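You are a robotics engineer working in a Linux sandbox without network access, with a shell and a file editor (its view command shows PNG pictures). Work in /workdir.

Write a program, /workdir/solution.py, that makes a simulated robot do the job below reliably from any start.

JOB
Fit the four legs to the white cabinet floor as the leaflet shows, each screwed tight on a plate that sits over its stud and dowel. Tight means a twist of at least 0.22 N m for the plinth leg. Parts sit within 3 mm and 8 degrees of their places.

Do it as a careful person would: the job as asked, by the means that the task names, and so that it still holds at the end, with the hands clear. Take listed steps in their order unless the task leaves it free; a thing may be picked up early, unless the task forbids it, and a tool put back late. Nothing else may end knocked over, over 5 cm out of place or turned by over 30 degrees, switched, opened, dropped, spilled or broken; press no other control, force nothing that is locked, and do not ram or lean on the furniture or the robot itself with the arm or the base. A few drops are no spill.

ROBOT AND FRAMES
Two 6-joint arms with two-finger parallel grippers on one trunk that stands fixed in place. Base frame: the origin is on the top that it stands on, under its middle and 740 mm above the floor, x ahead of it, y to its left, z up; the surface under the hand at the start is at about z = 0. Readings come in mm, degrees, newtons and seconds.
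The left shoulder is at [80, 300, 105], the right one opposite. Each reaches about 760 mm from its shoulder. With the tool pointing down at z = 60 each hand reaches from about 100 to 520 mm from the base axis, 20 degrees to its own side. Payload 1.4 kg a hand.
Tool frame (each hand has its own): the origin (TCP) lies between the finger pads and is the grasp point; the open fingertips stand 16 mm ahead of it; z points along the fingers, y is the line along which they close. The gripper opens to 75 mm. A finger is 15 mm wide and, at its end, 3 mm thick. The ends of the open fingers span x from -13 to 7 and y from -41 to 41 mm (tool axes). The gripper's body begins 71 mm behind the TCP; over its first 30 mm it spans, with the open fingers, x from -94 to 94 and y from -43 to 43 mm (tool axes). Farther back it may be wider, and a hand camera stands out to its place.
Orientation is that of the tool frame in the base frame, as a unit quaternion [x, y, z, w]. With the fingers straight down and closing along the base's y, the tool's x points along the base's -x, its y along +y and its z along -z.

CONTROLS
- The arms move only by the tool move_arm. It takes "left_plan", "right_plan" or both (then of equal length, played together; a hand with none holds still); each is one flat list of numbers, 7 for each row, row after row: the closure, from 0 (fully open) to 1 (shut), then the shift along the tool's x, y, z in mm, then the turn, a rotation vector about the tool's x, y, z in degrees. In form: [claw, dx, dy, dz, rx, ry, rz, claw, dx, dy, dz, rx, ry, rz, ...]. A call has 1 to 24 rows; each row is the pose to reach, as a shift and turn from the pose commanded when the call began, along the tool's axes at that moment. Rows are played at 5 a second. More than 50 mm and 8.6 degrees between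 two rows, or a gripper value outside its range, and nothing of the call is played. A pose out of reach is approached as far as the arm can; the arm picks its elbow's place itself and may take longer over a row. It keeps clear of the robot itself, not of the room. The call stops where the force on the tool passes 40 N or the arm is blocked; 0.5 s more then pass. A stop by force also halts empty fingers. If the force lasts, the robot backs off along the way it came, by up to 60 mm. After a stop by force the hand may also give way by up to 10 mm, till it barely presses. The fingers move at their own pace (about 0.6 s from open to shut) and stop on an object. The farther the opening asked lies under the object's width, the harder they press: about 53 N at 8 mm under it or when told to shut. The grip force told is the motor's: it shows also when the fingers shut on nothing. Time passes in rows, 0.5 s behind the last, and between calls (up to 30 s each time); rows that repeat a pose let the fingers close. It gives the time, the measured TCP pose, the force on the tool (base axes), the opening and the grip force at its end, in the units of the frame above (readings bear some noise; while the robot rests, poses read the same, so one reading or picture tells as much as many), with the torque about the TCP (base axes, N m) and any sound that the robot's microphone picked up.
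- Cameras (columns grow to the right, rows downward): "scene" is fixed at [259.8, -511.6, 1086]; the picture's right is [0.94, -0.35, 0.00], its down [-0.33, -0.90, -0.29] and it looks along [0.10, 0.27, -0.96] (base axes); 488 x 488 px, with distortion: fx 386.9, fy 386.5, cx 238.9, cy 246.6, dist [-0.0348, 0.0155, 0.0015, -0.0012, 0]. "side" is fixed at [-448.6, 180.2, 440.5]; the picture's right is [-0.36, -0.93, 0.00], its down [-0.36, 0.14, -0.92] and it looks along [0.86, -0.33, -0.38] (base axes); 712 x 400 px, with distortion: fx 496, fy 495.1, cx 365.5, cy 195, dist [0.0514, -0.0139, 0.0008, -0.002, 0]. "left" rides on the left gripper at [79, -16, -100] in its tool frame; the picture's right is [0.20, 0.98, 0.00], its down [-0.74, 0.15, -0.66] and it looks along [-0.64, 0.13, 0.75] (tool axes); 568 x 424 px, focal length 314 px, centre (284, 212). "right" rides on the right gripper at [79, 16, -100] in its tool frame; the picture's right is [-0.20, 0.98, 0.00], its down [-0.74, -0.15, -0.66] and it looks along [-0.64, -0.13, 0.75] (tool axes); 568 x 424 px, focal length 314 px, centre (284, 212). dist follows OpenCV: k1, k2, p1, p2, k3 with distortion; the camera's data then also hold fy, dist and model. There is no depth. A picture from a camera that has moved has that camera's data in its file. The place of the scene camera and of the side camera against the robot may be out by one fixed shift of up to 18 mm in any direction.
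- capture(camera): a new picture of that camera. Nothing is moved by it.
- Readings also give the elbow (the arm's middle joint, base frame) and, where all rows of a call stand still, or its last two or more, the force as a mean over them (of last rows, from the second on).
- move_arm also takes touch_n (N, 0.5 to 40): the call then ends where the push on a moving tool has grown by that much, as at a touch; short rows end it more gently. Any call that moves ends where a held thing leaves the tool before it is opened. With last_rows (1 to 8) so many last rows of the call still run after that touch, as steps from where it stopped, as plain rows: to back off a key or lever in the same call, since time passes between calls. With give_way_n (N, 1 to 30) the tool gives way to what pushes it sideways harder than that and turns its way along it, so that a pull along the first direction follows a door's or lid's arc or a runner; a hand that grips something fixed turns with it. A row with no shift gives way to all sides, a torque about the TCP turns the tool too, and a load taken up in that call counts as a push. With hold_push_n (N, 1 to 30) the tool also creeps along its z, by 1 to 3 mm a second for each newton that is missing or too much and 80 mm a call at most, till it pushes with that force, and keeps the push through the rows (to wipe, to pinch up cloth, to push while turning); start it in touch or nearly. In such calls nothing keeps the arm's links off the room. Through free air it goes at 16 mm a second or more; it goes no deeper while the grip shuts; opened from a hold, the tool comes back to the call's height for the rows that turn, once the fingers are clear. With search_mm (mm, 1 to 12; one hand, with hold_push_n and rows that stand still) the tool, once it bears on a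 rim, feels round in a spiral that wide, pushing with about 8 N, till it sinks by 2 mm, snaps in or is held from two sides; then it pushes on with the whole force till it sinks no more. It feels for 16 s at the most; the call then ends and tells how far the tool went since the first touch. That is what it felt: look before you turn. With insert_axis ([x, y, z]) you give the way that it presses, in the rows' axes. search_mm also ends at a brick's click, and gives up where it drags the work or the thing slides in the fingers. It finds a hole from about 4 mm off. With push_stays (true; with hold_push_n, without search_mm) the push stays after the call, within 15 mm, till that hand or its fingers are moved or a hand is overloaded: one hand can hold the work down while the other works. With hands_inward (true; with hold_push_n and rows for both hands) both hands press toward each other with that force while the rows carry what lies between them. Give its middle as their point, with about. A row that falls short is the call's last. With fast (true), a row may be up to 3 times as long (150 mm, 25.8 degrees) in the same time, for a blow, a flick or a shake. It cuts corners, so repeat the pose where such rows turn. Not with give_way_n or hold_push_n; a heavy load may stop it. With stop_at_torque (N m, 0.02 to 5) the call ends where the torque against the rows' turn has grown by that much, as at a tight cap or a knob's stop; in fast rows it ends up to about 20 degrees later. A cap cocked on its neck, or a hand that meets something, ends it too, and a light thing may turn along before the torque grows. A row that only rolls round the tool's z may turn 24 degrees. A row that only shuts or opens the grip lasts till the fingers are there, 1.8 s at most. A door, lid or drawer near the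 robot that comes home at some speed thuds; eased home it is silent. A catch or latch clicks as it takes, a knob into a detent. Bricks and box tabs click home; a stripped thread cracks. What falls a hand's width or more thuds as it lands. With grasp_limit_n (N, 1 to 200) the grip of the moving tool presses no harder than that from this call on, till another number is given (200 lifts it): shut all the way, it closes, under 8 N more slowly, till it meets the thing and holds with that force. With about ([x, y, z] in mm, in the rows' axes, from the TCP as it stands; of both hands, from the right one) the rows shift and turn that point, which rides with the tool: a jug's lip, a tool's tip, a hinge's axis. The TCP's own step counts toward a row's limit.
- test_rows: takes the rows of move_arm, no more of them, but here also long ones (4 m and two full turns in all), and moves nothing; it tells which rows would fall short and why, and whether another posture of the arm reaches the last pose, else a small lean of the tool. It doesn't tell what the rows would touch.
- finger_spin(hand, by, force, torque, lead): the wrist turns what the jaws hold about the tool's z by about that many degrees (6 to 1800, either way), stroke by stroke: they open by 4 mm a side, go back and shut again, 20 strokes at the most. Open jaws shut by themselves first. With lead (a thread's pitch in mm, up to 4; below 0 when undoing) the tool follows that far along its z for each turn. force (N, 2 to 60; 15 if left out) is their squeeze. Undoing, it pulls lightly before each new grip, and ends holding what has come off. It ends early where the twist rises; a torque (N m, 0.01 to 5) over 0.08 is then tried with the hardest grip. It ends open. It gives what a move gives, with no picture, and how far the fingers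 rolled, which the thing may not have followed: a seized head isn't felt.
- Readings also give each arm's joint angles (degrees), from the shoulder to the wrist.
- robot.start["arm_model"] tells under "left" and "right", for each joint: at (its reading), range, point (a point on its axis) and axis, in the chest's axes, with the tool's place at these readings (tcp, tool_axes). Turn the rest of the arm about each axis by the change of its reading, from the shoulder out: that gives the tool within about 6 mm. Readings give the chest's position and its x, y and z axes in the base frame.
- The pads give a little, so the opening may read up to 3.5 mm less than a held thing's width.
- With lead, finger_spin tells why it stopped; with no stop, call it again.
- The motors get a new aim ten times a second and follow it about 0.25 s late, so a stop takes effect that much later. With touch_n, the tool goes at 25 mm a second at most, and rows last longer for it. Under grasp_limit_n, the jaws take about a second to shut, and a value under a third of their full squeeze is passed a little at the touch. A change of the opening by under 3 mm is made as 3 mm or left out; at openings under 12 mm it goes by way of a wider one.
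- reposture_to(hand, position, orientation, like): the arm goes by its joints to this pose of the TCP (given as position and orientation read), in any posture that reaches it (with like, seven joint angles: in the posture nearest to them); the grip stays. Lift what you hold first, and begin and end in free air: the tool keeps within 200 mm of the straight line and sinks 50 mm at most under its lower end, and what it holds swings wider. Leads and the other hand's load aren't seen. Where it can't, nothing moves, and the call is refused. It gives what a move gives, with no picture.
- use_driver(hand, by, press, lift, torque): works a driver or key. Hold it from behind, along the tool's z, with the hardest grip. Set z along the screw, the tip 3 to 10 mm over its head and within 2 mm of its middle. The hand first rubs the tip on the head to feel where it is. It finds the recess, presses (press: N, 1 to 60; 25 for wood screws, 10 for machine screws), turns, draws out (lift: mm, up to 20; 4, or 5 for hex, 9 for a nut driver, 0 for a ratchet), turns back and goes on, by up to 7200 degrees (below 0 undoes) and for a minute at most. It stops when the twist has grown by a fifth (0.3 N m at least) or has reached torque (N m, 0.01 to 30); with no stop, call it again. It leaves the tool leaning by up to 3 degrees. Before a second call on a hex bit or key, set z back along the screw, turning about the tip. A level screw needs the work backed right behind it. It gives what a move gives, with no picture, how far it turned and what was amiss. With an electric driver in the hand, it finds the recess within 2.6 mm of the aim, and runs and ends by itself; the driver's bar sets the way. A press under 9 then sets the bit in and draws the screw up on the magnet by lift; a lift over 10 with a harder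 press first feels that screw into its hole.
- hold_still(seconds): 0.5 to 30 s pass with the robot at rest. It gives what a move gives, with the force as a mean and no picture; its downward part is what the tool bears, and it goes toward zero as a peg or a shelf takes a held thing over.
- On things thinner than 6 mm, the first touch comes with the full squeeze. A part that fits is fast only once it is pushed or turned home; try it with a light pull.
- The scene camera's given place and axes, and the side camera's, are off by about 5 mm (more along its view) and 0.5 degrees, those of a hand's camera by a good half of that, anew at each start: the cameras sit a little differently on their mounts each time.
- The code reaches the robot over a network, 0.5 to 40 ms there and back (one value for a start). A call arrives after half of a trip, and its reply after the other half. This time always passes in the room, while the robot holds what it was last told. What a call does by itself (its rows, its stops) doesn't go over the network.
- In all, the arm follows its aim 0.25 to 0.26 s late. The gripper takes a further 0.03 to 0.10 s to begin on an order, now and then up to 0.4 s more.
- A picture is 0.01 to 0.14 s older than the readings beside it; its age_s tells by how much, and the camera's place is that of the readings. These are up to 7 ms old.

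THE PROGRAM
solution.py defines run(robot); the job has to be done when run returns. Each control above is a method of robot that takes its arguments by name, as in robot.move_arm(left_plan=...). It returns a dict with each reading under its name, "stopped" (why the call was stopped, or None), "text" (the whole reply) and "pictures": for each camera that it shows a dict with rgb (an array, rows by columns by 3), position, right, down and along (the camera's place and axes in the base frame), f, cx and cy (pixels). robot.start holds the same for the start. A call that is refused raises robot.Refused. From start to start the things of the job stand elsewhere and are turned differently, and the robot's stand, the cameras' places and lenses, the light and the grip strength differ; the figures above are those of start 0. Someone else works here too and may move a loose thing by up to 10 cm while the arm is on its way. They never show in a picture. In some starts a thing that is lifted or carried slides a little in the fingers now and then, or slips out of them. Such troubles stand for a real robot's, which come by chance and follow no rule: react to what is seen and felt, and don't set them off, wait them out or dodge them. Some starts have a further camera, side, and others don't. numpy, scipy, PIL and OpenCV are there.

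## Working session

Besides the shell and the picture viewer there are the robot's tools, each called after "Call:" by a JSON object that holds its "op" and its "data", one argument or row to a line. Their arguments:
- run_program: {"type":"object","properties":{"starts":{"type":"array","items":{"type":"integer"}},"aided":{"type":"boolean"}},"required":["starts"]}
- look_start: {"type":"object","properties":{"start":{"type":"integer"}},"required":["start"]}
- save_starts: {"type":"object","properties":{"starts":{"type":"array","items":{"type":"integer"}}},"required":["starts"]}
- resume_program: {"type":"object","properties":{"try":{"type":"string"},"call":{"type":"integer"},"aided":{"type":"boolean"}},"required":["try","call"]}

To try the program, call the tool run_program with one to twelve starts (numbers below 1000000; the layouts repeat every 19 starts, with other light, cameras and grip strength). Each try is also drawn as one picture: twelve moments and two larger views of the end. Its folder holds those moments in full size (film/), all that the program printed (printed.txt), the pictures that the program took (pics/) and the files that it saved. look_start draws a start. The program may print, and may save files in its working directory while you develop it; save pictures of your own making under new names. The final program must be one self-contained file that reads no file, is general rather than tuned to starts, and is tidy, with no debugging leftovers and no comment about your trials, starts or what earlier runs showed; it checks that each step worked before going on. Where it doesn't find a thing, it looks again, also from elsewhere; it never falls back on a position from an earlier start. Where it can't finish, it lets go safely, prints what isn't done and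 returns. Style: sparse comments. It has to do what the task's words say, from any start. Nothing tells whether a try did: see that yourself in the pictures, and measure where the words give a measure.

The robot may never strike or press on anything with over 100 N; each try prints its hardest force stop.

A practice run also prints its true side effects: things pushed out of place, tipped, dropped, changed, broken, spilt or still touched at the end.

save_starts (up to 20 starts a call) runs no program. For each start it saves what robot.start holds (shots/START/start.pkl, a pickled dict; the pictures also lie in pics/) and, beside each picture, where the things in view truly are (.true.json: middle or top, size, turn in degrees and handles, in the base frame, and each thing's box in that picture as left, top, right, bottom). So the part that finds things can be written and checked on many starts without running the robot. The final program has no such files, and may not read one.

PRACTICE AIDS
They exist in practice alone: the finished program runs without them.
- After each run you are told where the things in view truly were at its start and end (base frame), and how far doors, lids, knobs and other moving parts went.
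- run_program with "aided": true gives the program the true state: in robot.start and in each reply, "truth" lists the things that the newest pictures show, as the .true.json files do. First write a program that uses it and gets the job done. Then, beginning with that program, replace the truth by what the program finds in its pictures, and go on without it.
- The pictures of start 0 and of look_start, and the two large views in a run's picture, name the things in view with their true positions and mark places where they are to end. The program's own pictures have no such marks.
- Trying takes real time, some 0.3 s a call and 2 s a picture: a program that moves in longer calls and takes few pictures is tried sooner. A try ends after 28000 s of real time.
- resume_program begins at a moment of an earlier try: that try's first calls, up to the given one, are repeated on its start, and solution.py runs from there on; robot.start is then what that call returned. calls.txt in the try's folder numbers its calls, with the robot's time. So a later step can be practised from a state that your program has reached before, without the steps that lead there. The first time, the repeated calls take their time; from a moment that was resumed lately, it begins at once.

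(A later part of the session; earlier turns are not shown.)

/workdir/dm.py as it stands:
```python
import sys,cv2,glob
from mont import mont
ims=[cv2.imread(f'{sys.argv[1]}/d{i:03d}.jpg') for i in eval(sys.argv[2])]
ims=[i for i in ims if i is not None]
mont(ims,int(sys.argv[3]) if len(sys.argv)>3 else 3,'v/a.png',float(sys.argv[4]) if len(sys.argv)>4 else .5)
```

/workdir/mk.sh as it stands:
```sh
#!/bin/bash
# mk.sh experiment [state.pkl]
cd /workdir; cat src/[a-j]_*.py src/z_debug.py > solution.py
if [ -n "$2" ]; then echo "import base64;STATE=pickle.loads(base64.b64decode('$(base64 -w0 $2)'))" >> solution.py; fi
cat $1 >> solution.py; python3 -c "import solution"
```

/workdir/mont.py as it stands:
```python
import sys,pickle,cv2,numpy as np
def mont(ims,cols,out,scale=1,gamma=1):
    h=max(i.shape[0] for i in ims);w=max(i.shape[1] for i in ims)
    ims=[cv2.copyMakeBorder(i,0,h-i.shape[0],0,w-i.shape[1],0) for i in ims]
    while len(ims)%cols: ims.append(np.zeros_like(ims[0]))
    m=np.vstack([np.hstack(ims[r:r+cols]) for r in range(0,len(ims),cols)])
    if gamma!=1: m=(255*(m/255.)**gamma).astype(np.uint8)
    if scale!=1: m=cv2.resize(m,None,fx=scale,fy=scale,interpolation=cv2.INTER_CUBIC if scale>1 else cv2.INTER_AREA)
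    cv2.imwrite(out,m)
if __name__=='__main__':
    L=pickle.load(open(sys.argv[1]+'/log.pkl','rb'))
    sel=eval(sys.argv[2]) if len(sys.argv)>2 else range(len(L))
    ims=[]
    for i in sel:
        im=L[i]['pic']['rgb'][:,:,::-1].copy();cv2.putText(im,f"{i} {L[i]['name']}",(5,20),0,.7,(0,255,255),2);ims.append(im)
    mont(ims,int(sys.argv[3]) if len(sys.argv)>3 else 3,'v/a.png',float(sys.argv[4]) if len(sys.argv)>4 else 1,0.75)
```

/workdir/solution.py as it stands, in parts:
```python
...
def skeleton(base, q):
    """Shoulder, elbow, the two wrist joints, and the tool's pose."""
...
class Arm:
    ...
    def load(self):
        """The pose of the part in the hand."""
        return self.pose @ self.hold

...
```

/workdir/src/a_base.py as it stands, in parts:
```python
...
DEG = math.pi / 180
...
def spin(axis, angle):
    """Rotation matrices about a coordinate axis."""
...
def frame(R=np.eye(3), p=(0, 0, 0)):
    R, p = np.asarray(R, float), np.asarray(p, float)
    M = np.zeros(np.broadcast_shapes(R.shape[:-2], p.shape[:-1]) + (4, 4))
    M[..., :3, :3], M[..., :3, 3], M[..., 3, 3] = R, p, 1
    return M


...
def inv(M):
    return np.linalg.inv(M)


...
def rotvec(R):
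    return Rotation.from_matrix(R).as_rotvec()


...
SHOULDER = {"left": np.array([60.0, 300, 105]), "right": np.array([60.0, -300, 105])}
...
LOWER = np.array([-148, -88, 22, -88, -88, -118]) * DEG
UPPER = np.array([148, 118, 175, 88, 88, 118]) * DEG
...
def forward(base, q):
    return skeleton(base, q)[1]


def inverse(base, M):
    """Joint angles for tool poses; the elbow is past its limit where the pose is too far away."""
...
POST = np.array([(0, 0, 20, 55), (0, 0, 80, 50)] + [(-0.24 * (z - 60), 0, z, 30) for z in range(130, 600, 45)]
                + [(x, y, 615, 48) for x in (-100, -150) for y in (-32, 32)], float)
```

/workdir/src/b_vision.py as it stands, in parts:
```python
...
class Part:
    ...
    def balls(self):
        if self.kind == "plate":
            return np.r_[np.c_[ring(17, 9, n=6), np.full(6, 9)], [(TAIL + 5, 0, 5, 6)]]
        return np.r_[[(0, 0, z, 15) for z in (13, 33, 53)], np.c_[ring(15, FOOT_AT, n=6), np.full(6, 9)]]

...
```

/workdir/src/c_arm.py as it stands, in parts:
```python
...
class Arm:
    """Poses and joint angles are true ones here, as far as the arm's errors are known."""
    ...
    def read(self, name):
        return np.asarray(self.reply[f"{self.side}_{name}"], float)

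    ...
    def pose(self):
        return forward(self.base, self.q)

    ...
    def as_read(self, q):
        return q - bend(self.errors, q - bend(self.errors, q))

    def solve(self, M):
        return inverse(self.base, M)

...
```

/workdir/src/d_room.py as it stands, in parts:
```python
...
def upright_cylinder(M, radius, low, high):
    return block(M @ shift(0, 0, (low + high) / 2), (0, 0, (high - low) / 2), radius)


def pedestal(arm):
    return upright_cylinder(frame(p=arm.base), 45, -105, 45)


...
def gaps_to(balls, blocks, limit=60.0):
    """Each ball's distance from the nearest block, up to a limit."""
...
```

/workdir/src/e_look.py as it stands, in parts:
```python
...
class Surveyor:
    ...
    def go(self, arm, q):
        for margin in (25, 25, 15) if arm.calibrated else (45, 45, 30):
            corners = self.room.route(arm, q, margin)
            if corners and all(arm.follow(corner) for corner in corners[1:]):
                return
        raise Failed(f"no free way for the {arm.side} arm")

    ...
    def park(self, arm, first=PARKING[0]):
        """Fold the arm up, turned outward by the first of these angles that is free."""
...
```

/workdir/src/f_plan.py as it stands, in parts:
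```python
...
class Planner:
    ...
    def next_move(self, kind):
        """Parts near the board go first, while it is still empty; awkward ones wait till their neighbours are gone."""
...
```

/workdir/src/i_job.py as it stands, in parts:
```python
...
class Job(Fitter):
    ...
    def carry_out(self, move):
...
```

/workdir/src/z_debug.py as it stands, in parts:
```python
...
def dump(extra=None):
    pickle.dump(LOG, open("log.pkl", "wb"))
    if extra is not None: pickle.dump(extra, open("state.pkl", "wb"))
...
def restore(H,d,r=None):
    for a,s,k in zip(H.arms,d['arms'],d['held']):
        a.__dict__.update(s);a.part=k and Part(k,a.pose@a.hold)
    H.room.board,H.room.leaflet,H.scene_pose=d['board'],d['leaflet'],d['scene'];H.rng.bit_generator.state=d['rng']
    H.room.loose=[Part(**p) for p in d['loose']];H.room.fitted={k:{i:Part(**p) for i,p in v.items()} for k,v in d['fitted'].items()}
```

View /workdir/runs/016_start9/film.png

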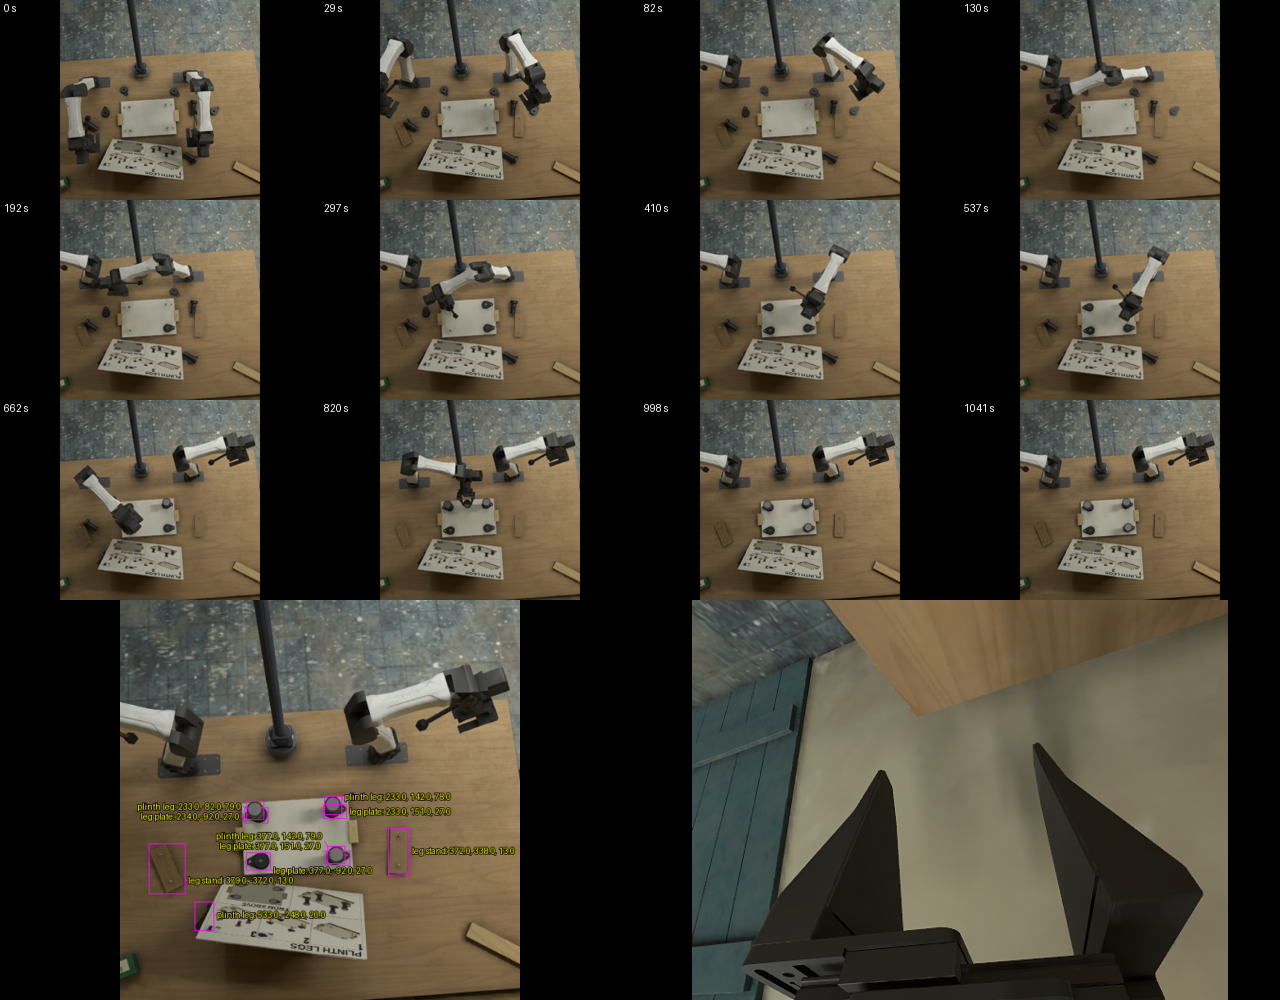

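```bash
cd /workdir && sed -n 1,110p runs/016_start9/calls.txt | cut -c1-200 | sed -n 40,110p; ls runs/016_start9 | head -20; ls runs/016_start9/*.pkl
```

```text
40 66.3 s move_arm
41 67.1 s move_arm
42 68.1 s hold_still
43 68.1 s capture
44 69.0 s move_arm
45 69.7 s move_arm
46 70.4 s move_arm
47 71.2 s move_arm
48 71.9 s move_arm
49 72.6 s move_arm
50 73.9 s move_arm
51 74.9 s move_arm
52 76.2 s move_arm
53 81.5 s move_arm
54 84.5 s move_arm
55 84.5 s capture
56 90.6 s move_arm
57 93.8 s move_arm
58 94.5 s move_arm
59 95.5 s hold_still
60 95.5 s capture
61 96.5 s move_arm
62 97.2 s move_arm
63 97.9 s move_arm
64 98.7 s move_arm
65 99.7 s hold_still
66 99.7 s capture
67 100.5 s move_arm
68 101.3 s move_arm
69 102.0 s move_arm
70 102.7 s move_arm
71 103.5 s move_arm
72 104.2 s move_arm
73 104.9 s move_arm
74 105.9 s move_arm
75 106.6 s move_arm
76 111.9 s move_arm
77 115.3 s move_arm
78 115.3 s capture
79 117.5 s move_arm
80 122.8 s move_arm
81 124.7 s move_arm
82 125.8 s hold_still
83 125.8 s capture
84 127.0 s move_arm
85 127.7 s move_arm
86 128.7 s hold_still
87 128.7 s capture
88 129.6 s move_arm
89 130.3 s move_arm
90 131.2 s move_arm
91 132.0 s move_arm
92 132.7 s move_arm
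93 134.2 s move_arm
94 134.9 s move_arm
95 136.2 s move_arm
96 137.1 s move_arm
97 138.5 s move_arm
98 143.8 s move_arm
99 145.9 s move_arm
100 146.0 s capture
101 152.1 s move_arm
102 152.8 s move_arm
103 153.8 s hold_still
104 153.8 s capture
105 154.8 s move_arm
106 155.8 s move_arm
107 156.8 s hold_still
108 156.8 s capture
109 157.7 s move_arm
110 158.6 s move_arm
calls.txt
d000.jpg
d001.jpg
d002.jpg
d003.jpg
d004.jpg
d005.jpg
d006.jpg
d007.jpg
d008.jpg
d009.jpg
d010.jpg
d011.jpg
d012.jpg
d013.jpg
d014.jpg
d015.jpg
d016.jpg
d017.jpg
d018.jpg
runs/016_start9/log.pkl
runs/016_start9/s0028.pkl
runs/016_start9/s0061.pkl
runs/016_start9/s0084.pkl
runs/016_start9/s0115.pkl
runs/016_start9/s0145.pkl
runs/016_start9/s0188.pkl
runs/016_start9/s0244.pkl
runs/016_start9/s0301.pkl
runs/016_start9/s0345.pkl
runs/016_start9/s0379.pkl
runs/016_start9/s0549.pkl
runs/016_start9/s0582.pkl
runs/016_start9/s0618.pkl
runs/016_start9/s0653.pkl
runs/016_start9/s0792.pkl
runs/016_start9/s0828.pkl
```

```bash
cd /workdir && python3 dm.py runs/016_start9 "[13,16,19,112,113,114,115,116,100]" 3 0.45
```

```text
(no output)
```

View /workdir/v/a.png

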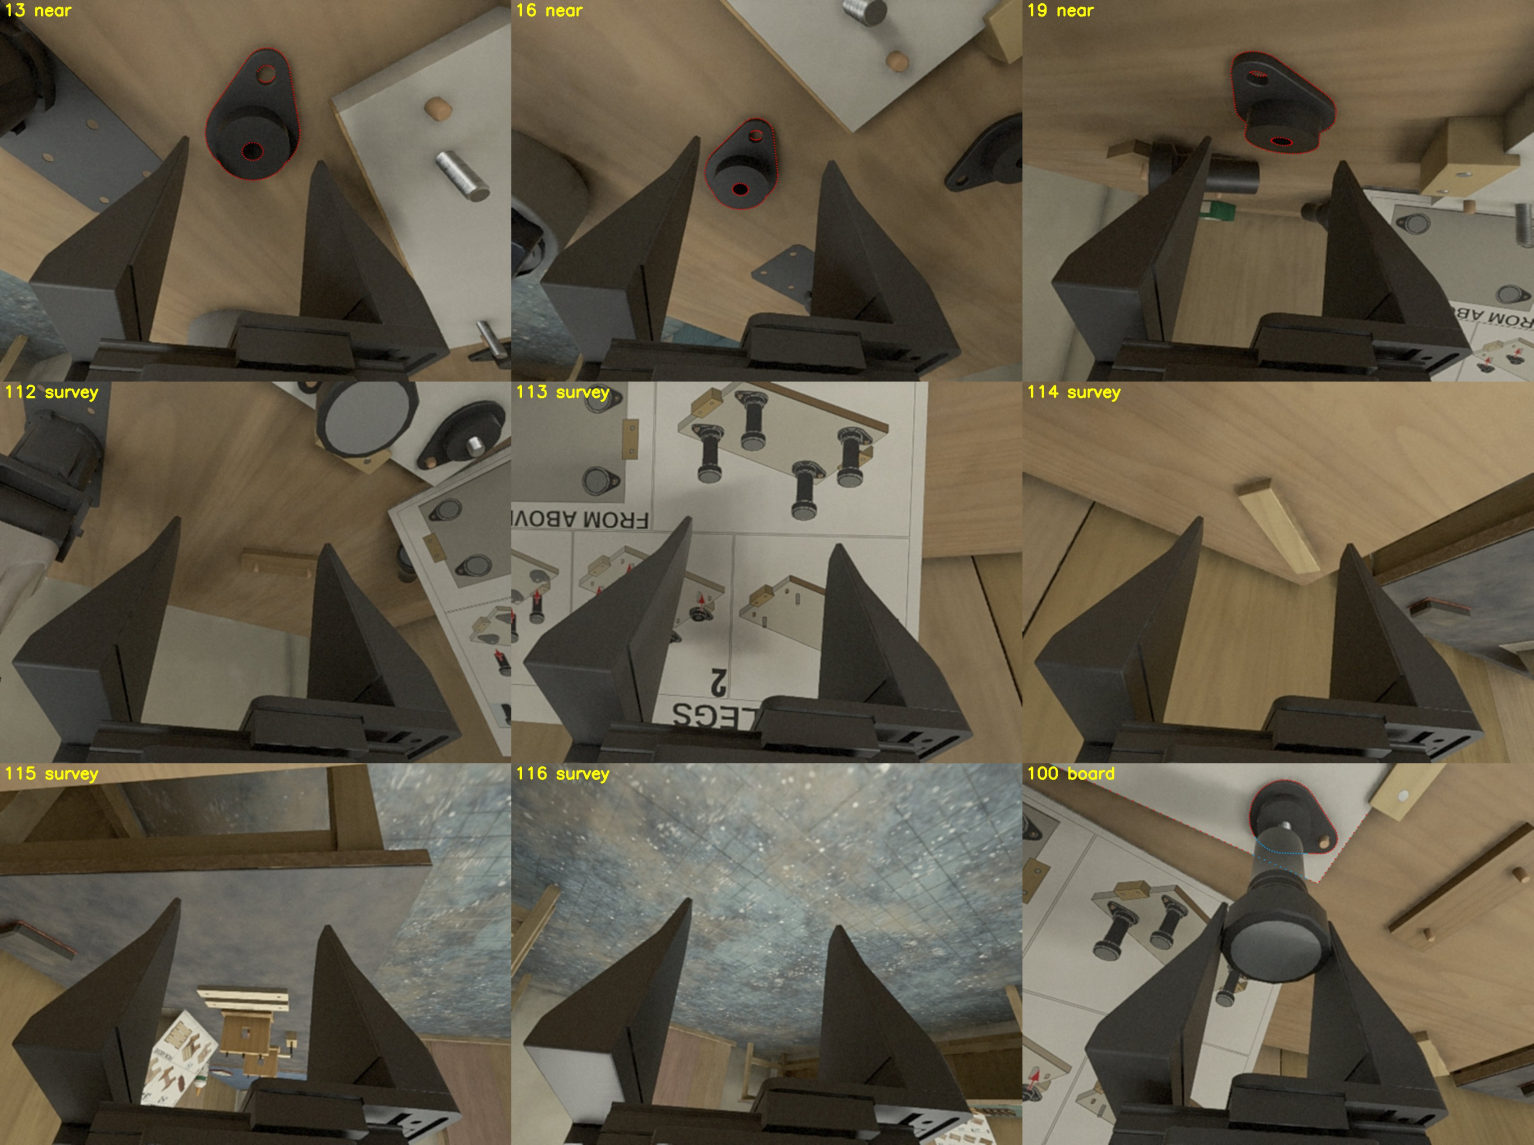

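```bash
cd /workdir && cat > exp/e1.py <<'EOF'

_send=Arm.send
def send(self,steps,**o):
    _send(self,steps,**o)
    t=[l for l in self.reply['text'].split('\n') if not l.startswith(('left_','right_','chest','t:'))]
    print('   >>',self.reply['t'],t, self.read('joint angles'))
Arm.send=send
def run(robot):
    job=Job(robot);restore(job,STATE)
    for a in job.arms: a.reply=robot.hold_still(seconds=0.5)
    for k in range(2):
        move=job.next_move('plate')
        arm=move.arm
        M=move.part.pose@move.take
        q=arm.as_read(arm.solve(M)); print('q',q/DEG)
        step=inv(arm.read_pose)@forward(SHOULDER[arm.side],q)
        r=robot.test_rows(left_plan=[0,*step[:3,3],*(rotvec(step[:3,:3])/DEG)])
        print({k:v for k,v in r.items()})
        try: job.carry_out(move)
        except Failed as e:
            print(e); move.part.failures+=1
    dump()
EOF
./mk.sh exp/e1.py runs/016_start9/s0061.pkl; grep -n " 61.2 s" runs/016_start9/calls.txt
```

```text
35:35 61.2 s hold_still
36:36 61.2 s capture
```

Call:
{"op": "resume_program", "data": {
  "try": "runs/016_start9",
  "call": 36
}}

```text
start 9: the program ran to its end; ended at 89 s after 34 calls; force stops 0; side effects: none; picture: runs/017_start9/film.png
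truly, at the start (base frame, mm): leg plate middle [286.0, 444.0, 9.0], turned 125.0 degrees; leg plate middle [157.0, 206.0, 9.0], turned 47.0 degrees; leg plate middle [127.0, -110.0, 9.0], turned 24.0 degrees; leg plate middle [250.0, -234.0, 9.0], turned -176.0 degrees; plinth leg middle [260.0, 310.0, 20.0], turned -105.0 degrees; plinth leg middle [555.0, 265.0, 20.0], turned 149.0 degrees; plinth leg middle [332.0, -320.0, 20.0], turned -20.0 degrees; plinth leg middle [533.0, -248.0, 20.0], turned -135.0 degrees; leg stand middle [372.0, 338.0, 13.0], turned -97.0 degrees; leg stand middle [379.0, -372.0, 13.0], turned -68.0 degrees; leaflet middle [551.0, -6.0, 133.0], turned -100.0 degrees; brad box middle [670.0, -530.0, 18.0], turned -73.0 degrees; pine offcut middle [670.0, 610.0, 10.0], turned -121.0 degrees
truly, at the end (base frame, mm): leg plate middle [286.0, 444.0, 9.0], turned 125.0 degrees; leg plate middle [157.0, 206.0, 9.0], turned 47.0 degrees; leg plate middle [127.0, -110.0, 9.0], turned 24.0 degrees; leg plate middle [250.0, -234.0, 9.0], turned -176.0 degrees; plinth leg middle [260.0, 310.0, 20.0], turned -105.0 degrees; plinth leg middle [555.0, 265.0, 20.0], turned 149.0 degrees; plinth leg middle [332.0, -320.0, 20.0], turned -20.0 degrees; plinth leg middle [533.0, -248.0, 20.0], turned -135.0 degrees; leg stand middle [379.0, -372.0, 13.0], turned -68.0 degrees; leaflet middle [551.0, -6.0, 133.0], turned -100.0 degrees
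 allow a turn about the tool's z of: [50.0, 0.0]"] [ 87.7  29.2   0.   77.1  78.1  88.1 -65.4]
   >> 82.0 ['left hand out of reach, approached as far as the arm can: row 1 (row 1: the arm would meet the other arm; short by 17.0 mm and 2.0 degrees)', "left joints allow a turn about the tool's z of: [50.0, 0.0]"] [ 87.7  29.2   0.   76.9  78.1  88.1 -65.4]
   >> 82.8 ['left hand out of reach, approached as far as the arm can: row 1 (row 1: the arm would meet the other arm; short by 17.0 mm and 2.0 degrees)', "left joints allow a turn about the tool's z of: [50.0, 0.0]"] [ 87.7  29.2   0.   76.9  78.1  88.1 -65.4]
3 near left 0.98 0.74 [ 0.35  0.24 -0.15]
   >> 84.7 ['left hand out of reach, approached as far as the arm can: row 1 (row 1: the arm would meet the other arm; short by 19.0 mm and 2.0 degrees)', "left joints allow a turn about the tool's z of: [50.0, 0.0]"] [ 87.7  29.2   0.   76.9  78.1  88.1 -65.4]
   >> 85.4 ['left hand out of reach, approached as far as the arm can: row 1 (row 1: the arm would meet the other arm; short by 18.0 mm and 2.0 degrees)', "left joints allow a turn about the tool's z of: [50.0, 0.0]"] [ 87.7  29.2   0.   76.9  78.1  88.1 -65.4]
   >> 86.1 ['left hand out of reach, approached as far as the arm can: row 1 (row 1: the arm would meet the other arm; short by 5.0 mm and 0.0 degrees)', "left joints allow a turn about the tool's z of: [50.0, 0.0]"] [ 87.7  29.4   0.   76.7  78.2  88.1 -65.4]
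   >> 86.9 ['left hand out of reach, approached as far as the arm can: row 1 (row 1: the arm would meet the other arm; short by 16.0 mm and 1.0 degrees)', "left joints allow a turn about the tool's z of: [50.0, 0.0]"] [ 87.7  29.4   0.   76.7  78.2  88.1 -65.4]
   >> 87.6 ['left hand out of reach, approached as far as the arm can: row 1 (row 1: the arm would meet the other arm; short by 16.0 mm and 1.0 degrees)', "left joints allow a turn about the tool's z of: [50.0, 0.0]"] [ 87.7  29.4   0.   76.7  78.2  88.1 -65.4]
 grip left 62.10 [-2.   57.32 56.35  6.4   1.4   2.56] [-2.   57.32 56.35  6.4   1.4   2.56] [ 0.1  2.  -0.8]
   >> 88.3 ["left joints allow a turn about the tool's z of: [50.0, 0.0]"] [ 87.7  29.4   0.   76.7  78.2  88.1 -65.4]
   >> 89.1 ['left hand out of reach, approached as far as the arm can: row 1 (row 1: the arm would meet the other arm; short by 12.0 mm and 0.0 degrees)', "left joints allow a turn about the tool's z of: [50.0, 0.0]"] [ 87.7  29.4   0.   76.7  78.2  88.1 -65.4]
the fingers did not close on the plate
```

```bash
cd /workdir && cut -c1-520 runs/017_start9/printed.txt | head -40
```

```text
 MOVE left plate [148. 197.   9.] cost 3.0 tilt 0 h 13 seat 0 [375. 140.  18.] t 63.30
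q [-66.76 -26.47 148.28  56.69   0.6   68.63]
{'stopped': None, 'text': "left hand would fall short: row 1 (row 1: the arm would meet the robot's body; short by 24.0 mm and 7.0 degrees; no clear posture reaches the last pose from here; it does with the tool turned by [21.0, 21.0, -1.0] degrees about the base axes)", 'left hand would fall short': "row 1 (row 1: the arm would meet the robot's body; short by 24.0 mm and 7.0 degrees; no clear posture reaches the last pose from here; it does with the tool turned by [21.0, 21.0, -1.0] degrees about the base axes)", 
   >> 66.0 ["left joints allow a turn about the tool's z of: [30.0, -50.0]"] [ 66.6 -29.5   0.  139.5  68.3  89.7 -68.9]
0 locate left plate 0.99 1.00 [-2.64 -2.93  1.51] [1.   1.51]
   >> 68.1 ["left joints allow a turn about the tool's z of: [30.0, -40.0]"] [ 68.1 -27.8   0.  141.9  64.1  89.4 -65.2]
   >> 68.9 ["left joints allow a turn about the tool's z of: [0.0, -40.0]"] [ 68.  -27.6   0.  143.8  62.1  89.4 -65.2]
1 near left 0.99 1.00 [ 0.1  -0.17  0.4 ]
   >> 70.8 ["left joints allow a turn about the tool's z of: [0.0, -40.0]"] [ 67.8 -26.2   0.  145.1  60.   89.3 -65.9]
   >> 71.5 ["left hand out of reach, approached as far as the arm can: row 1 (row 1: the arm would meet the robot's body; short by 5.0 mm and 0.0 degrees)", "left joints allow a turn about the tool's z of: [0.0, -40.0]"] [ 67.9 -26.2   0.  145.4  59.7  89.3 -65.9]
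   >> 72.3 ["left hand out of reach, approached as far as the arm can: row 1 (row 1: the arm would meet the robot's body; short by 10.0 mm and 1.0 degrees)", "left joints allow a turn about the tool's z of: [0.0, -40.0]"] [ 67.9 -26.1   0.  145.4  59.8  89.3 -65.9]
   >> 73.0 ["left hand out of reach, approached as far as the arm can: row 1 (row 1: the arm would meet the robot's body; short by 10.0 mm and 1.0 degrees)", "left joints allow a turn about the tool's z of: [0.0, -40.0]"] [ 67.9 -26.1   0.  145.4  59.8  89.3 -65.9]
 grip left 62.10 [ 0.26  0.53  9.71  0.5   0.27 -0.44] [ 0.26  0.53  9.71  0.5   0.27 -0.44] [-1.3 -0.2  0.7]
   >> 73.8 ["left joints allow a turn about the tool's z of: [0.0, -40.0]"] [ 67.9 -26.1   0.  145.4  59.8  89.3 -65.9]
   >> 75.1 ["left joints allow a turn about the tool's z of: [40.0, -200.0]"] [ 67.9 -28.5   0.  136.4  71.   89.3 -65.8]
the fingers did not close on the plate
 MOVE left plate [ 117. -117.    9.] cost 3.0 tilt 0 h 13 seat 0 [375. 140.  18.] t 75.10
q [-87.91  37.67  76.17  63.81   0.6   67.12]
{'stopped': None, 'text': "left hand would fall short: row 1 (row 1: the arm would meet the robot's body; short by 134.0 mm and 9.0 degrees; no clear posture reaches the last pose from here; it does with the tool turned by [-5.0, -14.0, 1.0] degrees about the base axes)", 'left hand would fall short': "row 1 (row 1: the arm would meet the robot's body; short by 134.0 mm and 9.0 degrees; no clear posture reaches the last pose from here; it does with the tool turned by [-5.0, -14.0, 1.0] degrees about the base axes)"
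   >> 77.7 ['left hand out of reach, approached as far as the arm can: row 8 (row 8: the arm would meet the other arm; short by 6.0 mm and 0.0 degrees)', "left joints allow a turn about the tool's z of: [50.0, 0.0]"] [ 87.7  28.9   0.   77.2  78.1  88.1 -65.4]
   >> 78.4 ['left hand out of reach, approached as far as the arm can: row 1 (row 1: the arm would meet the other arm; short by 10.0 mm and 1.0 degrees)', "left joints allow a turn about the tool's z of: [50.0, 0.0]"] [ 87.7  28.9   0.   77.2  78.1  88.1 -65.4]
2 locate left plate 0.97 0.75 [-3.43 -2.03  2.69] [1.   2.68]
   >> 80.6 ['left hand out of reach, approached as far as the arm can: row 1 (row 1: the arm would meet the other arm; short by 16.0 mm and 2.0 degrees)', "left joints allow a turn about the tool's z of: [50.0, 0.0]"] [ 87.7  29.2   0.   77.1  78.1  88.1 -65.4]
   >> 81.3 ['left hand out of reach, approached as far as the arm can: row 1 (row 1: the arm would meet the other arm; short by 17.0 mm and 2.0 degrees)', "left joints allow a turn about the tool's z of: [50.0, 0.0]"] [ 87.7  29.2   0.   77.1  78.1  88.1 -65.4]
   >> 82.0 ['left hand out of reach, approached as far as the arm can: row 1 (row 1: the arm would meet the other arm; short by 17.0 mm and 2.0 degrees)', "left joints allow a turn about the tool's z of: [50.0, 0.0]"] [ 87.7  29.2   0.   76.9  78.1  88.1 -65.4]
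   >> 82.8 ['left hand out of reach, approached as far as the arm can: row 1 (row 1: the arm would meet the other arm; short by 17.0 mm and 2.0 degrees)', "left joints allow a turn about the tool's z of: [50.0, 0.0]"] [ 87.7  29.2   0.   76.9  78.1  88.1 -65.4]
3 near left 0.98 0.74 [ 0.35  0.24 -0.15]
   >> 84.7 ['left hand out of reach, approached as far as the arm can: row 1 (row 1: the arm would meet the other arm; short by 19.0 mm and 2.0 degrees)', "left joints allow a turn about the tool's z of: [50.0, 0.0]"] [ 87.7  29.2   0.   76.9  78.1  88.1 -65.4]
   >> 85.4 ['left hand out of reach, approached as far as the arm can: row 1 (row 1: the arm would meet the other arm; short by 18.0 mm and 2.0 degrees)', "left joints allow a turn about the tool's z of: [50.0, 0.0]"] [ 87.7  29.2   0.   76.9  78.1  88.1 -65.4]
   >> 86.1 ['left hand out of reach, approached as far as the arm can: row 1 (row 1: the arm would meet the other arm; short by 5.0 mm and 0.0 degrees)', "left joints allow a turn about the tool's z of: [50.0, 0.0]"] [ 87.7  29.4   0.   76.7  78.2  88.1 -65.4]
   >> 86.9 ['left hand out of reach, approached as far as the arm can: row 1 (row 1: the arm would meet the other arm; short by 16.0 mm and 1.0 degrees)', "left joints allow a turn about the tool's z of: [50.0, 0.0]"] [ 87.7  29.4   0.   76.7  78.2  88.1 -65.4]
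   >> 87.6 ['left hand out of reach, approached as far as the arm can: row 1 (row 1: the arm would meet the other arm; short by 16.0 mm and 1.0 degrees)', "left joints allow a turn about the tool's z of: [50.0, 0.0]"] [ 87.7  29.4   0.   76.7  78.2  88.1 -65.4]
 grip left 62.10 [-2.   57.32 56.35  6.4   1.4   2.56] [-2.   57.32 56.35  6.4   1.4   2.56] [ 0.1  2.  -0.8]
   >> 88.3 ["left joints allow a turn about the tool's z of: [50.0, 0.0]"] [ 87.7  29.4   0.   76.7  78.2  88.1 -65.4]
   >> 89.1 ['left hand out of reach, approached as far as the arm can: row 1 (row 1: the arm would meet the other arm; short by 12.0 mm and 0.0 degrees)', "left joints allow a turn about the tool's z of: [50.0, 0.0]"] [ 87.7  29.4   0.   76.7  78.2  88.1 -65.4]
the fingers did not close on the plate
```

```bash
cd /workdir && cat > exp/e2.py <<'EOF'

def run(robot):
    job=Job(robot);restore(job,STATE)
    for a in job.arms: a.reply=robot.hold_still(seconds=0.5)
    L,R=job.arms
    job.park(R,100)
    job.go(L,np.array([-25,0,90,90,0,0])*DEG)
    rng=np.random.default_rng(1)
    out=[]
    while len(out)<1500:
        p=np.array([rng.uniform(-50,330),rng.uniform(-330,520),rng.uniform(10,160)])
        Rr=spin(2,rng.uniform(-np.pi,np.pi))@spin(1,np.pi-abs(rng.normal(0,35))*DEG)@spin(2,rng.choice([0,np.pi])+rng.normal(0,0.2))
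        M=frame(Rr,p);q=inverse(SHOULDER['left'],M)
        if np.minimum(q-LOWER,UPPER-q).min()<3*DEG: continue
        b=L.balls(q)
        near=min(gaps_to(b[:-10],[pedestal(L)],300).min(),gaps_to(b,[upright_cylinder(frame(p=c[:3]),c[3],-.8*c[3],.8*c[3]) for c in np.r_[POST,R.balls(R.q)]]+[pedestal(R)],300).min())
        if not 0<near<150 or (b[:,2]-b[:,3]).min()<0: continue
        step=inv(L.read_pose)@M
        try: r=robot.test_rows(left_plan=[0,*step[:3,3],*(rotvec(step[:3,:3])/DEG)])
        except robot.Refused as e: r={'text':'REF '+str(e)}
        out.append((q,r['text']))
    pickle.dump(dict(out=out,qr=R.read_q,ql=L.read_q),open('self.pkl','wb'))
    for q,t in out[:8]: print(t)
EOF
./mk.sh exp/e2.py runs/016_start9/s0061.pkl
```

```text
(no output)
```

Call:
{"op": "resume_program", "data": {
  "try": "runs/016_start9",
  "call": 36
}}

```text
start 9: the program ran to its end; ended at 114 s after 1503 calls; force stops 0; side effects: none; picture: runs/018_start9/film.png
truly, at the start (base frame, mm): leg plate middle [286.0, 444.0, 9.0], turned 125.0 degrees; leg plate middle [157.0, 206.0, 9.0], turned 47.0 degrees; leg plate middle [127.0, -110.0, 9.0], turned 24.0 degrees; leg plate middle [250.0, -234.0, 9.0], turned -176.0 degrees; plinth leg middle [260.0, 310.0, 20.0], turned -105.0 degrees; plinth leg middle [555.0, 265.0, 20.0], turned 149.0 degrees; plinth leg middle [332.0, -320.0, 20.0], turned -20.0 degrees; plinth leg middle [533.0, -248.0, 20.0], turned -135.0 degrees; leg stand middle [372.0, 338.0, 13.0], turned -97.0 degrees; leg stand middle [379.0, -372.0, 13.0], turned -68.0 degrees; leaflet middle [551.0, -6.0, 133.0], turned -100.0 degrees; brad box middle [670.0, -530.0, 18.0], turned -73.0 degrees; pine offcut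 middle [670.0, 610.0, 10.0], turned -121.0 degrees
truly, at the end (base frame, mm): leg plate middle [286.0, 444.0, 9.0], turned 125.0 degrees; leg plate middle [157.0, 206.0, 9.0], turned 47.0 degrees; leg plate middle [127.0, -110.0, 9.0], turned 24.0 degrees; leg plate middle [250.0, -234.0, 9.0], turned -176.0 degrees; plinth leg middle [260.0, 310.0, 20.0], turned -105.0 degrees; plinth leg middle [555.0, 265.0, 20.0], turned 149.0 degrees; plinth leg middle [332.0, -320.0, 20.0], turned -20.0 degrees; plinth leg middle [533.0, -248.0, 20.0], turned -135.0 degrees; leg stand middle [372.0, 338.0, 13.0], turned -97.0 degrees; leaflet middle [551.0, -6.0, 133.0], turned -100.0 degrees
every row is in reach
every row is in reach
every row is in reach
every row is in reach
left hand would fall short: row 1 (row 1: the arm would meet the robot's body; short by 21.0 mm and 0.0 degrees; no clear posture reaches the last pose from here)
every row is in reach
every row is in reach
every row is in reach
```

```bash
cd /workdir && cat > exp/t_self.py <<'EOF'
import sys,pickle,re,collections;sys.path.insert(0,'/workdir')
from solution import *
d=pickle.load(open('/workdir/runs/018_start9/self.pkl','rb'))
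out=d['out'];print(len(out))
C=collections.Counter(re.sub(r'-?[\d.]+','#',t) for q,t in out)
for t,n in C.most_common(14):print(n,t)
class R: start={}
q=np.array([o[0] for o in out]);T=[o[1] for o in out]
ok=np.array([t.startswith('every') for t in T]);bad=np.array(['no clear posture' in t and 'would meet' in t for t in T]);other=np.array(['other arm' in t for t in T])
j,M=skeleton(SHOULDER['left'],q)
p=M[:,:3,3]
import cv2
im=np.full((700,1900,3),255,np.uint8)
for k,P in enumerate((p,j[-1])):
  for i in range(len(q)):
    c=(0,160,0) if ok[i] else ((255,0,0) if other[i] else (0,0,255)) if bad[i] else (0,200,200)
    cv2.circle(im,(int(950*k+550-P[i,1]),int(500-P[i,0])),3,c,-1)
  for b in ((0,0),(60,300),(60,-300)):cv2.circle(im,(950*k+550-b[1],500-b[0]),45,(0,0,0),1)
cv2.imwrite('/workdir/v/a.png',im)
EOF
python3 exp/t_self.py
```

```text
1500
1098 every row is in reach
217 left hand would fall short: row # (row #: joint # at its end (# is at the shoulder); short by # mm and # degrees; another posture of the arm reaches the last pose)
61 left hand would fall short: row # (row #: the arm would meet the robot's body; short by # mm and # degrees; no clear posture reaches the last pose from here; it does with the tool turned by [#, #, #] degrees about the base axes)
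47 left hand would fall short: row # (row #: the arm would meet the robot's body; short by # mm and # degrees; another posture of the arm reaches the last pose)
40 left hand would fall short: row # (row #: the arm would meet the robot's body; short by # mm and # degrees; no clear posture reaches the last pose from here)
25 left hand would fall short: row # (row #: joint # at its end (# is at the shoulder); short by # mm and # degrees; no clear posture reaches the last pose from here; it does with the tool turned by [#, #, #] degrees about the base axes)
9 left hand would fall short: row # (row #: joint # at its end (# is at the shoulder); short by # mm and # degrees; no clear posture reaches the last pose from here)
2 left hand would fall short: row # (row #: joint #, # at its end (# is at the shoulder); short by # mm and # degrees; another posture of the arm reaches the last pose)
1 left hand would fall short: row # (row #: the arm would meet the other arm; short by # mm and # degrees; another posture of the arm reaches the last pose)
```

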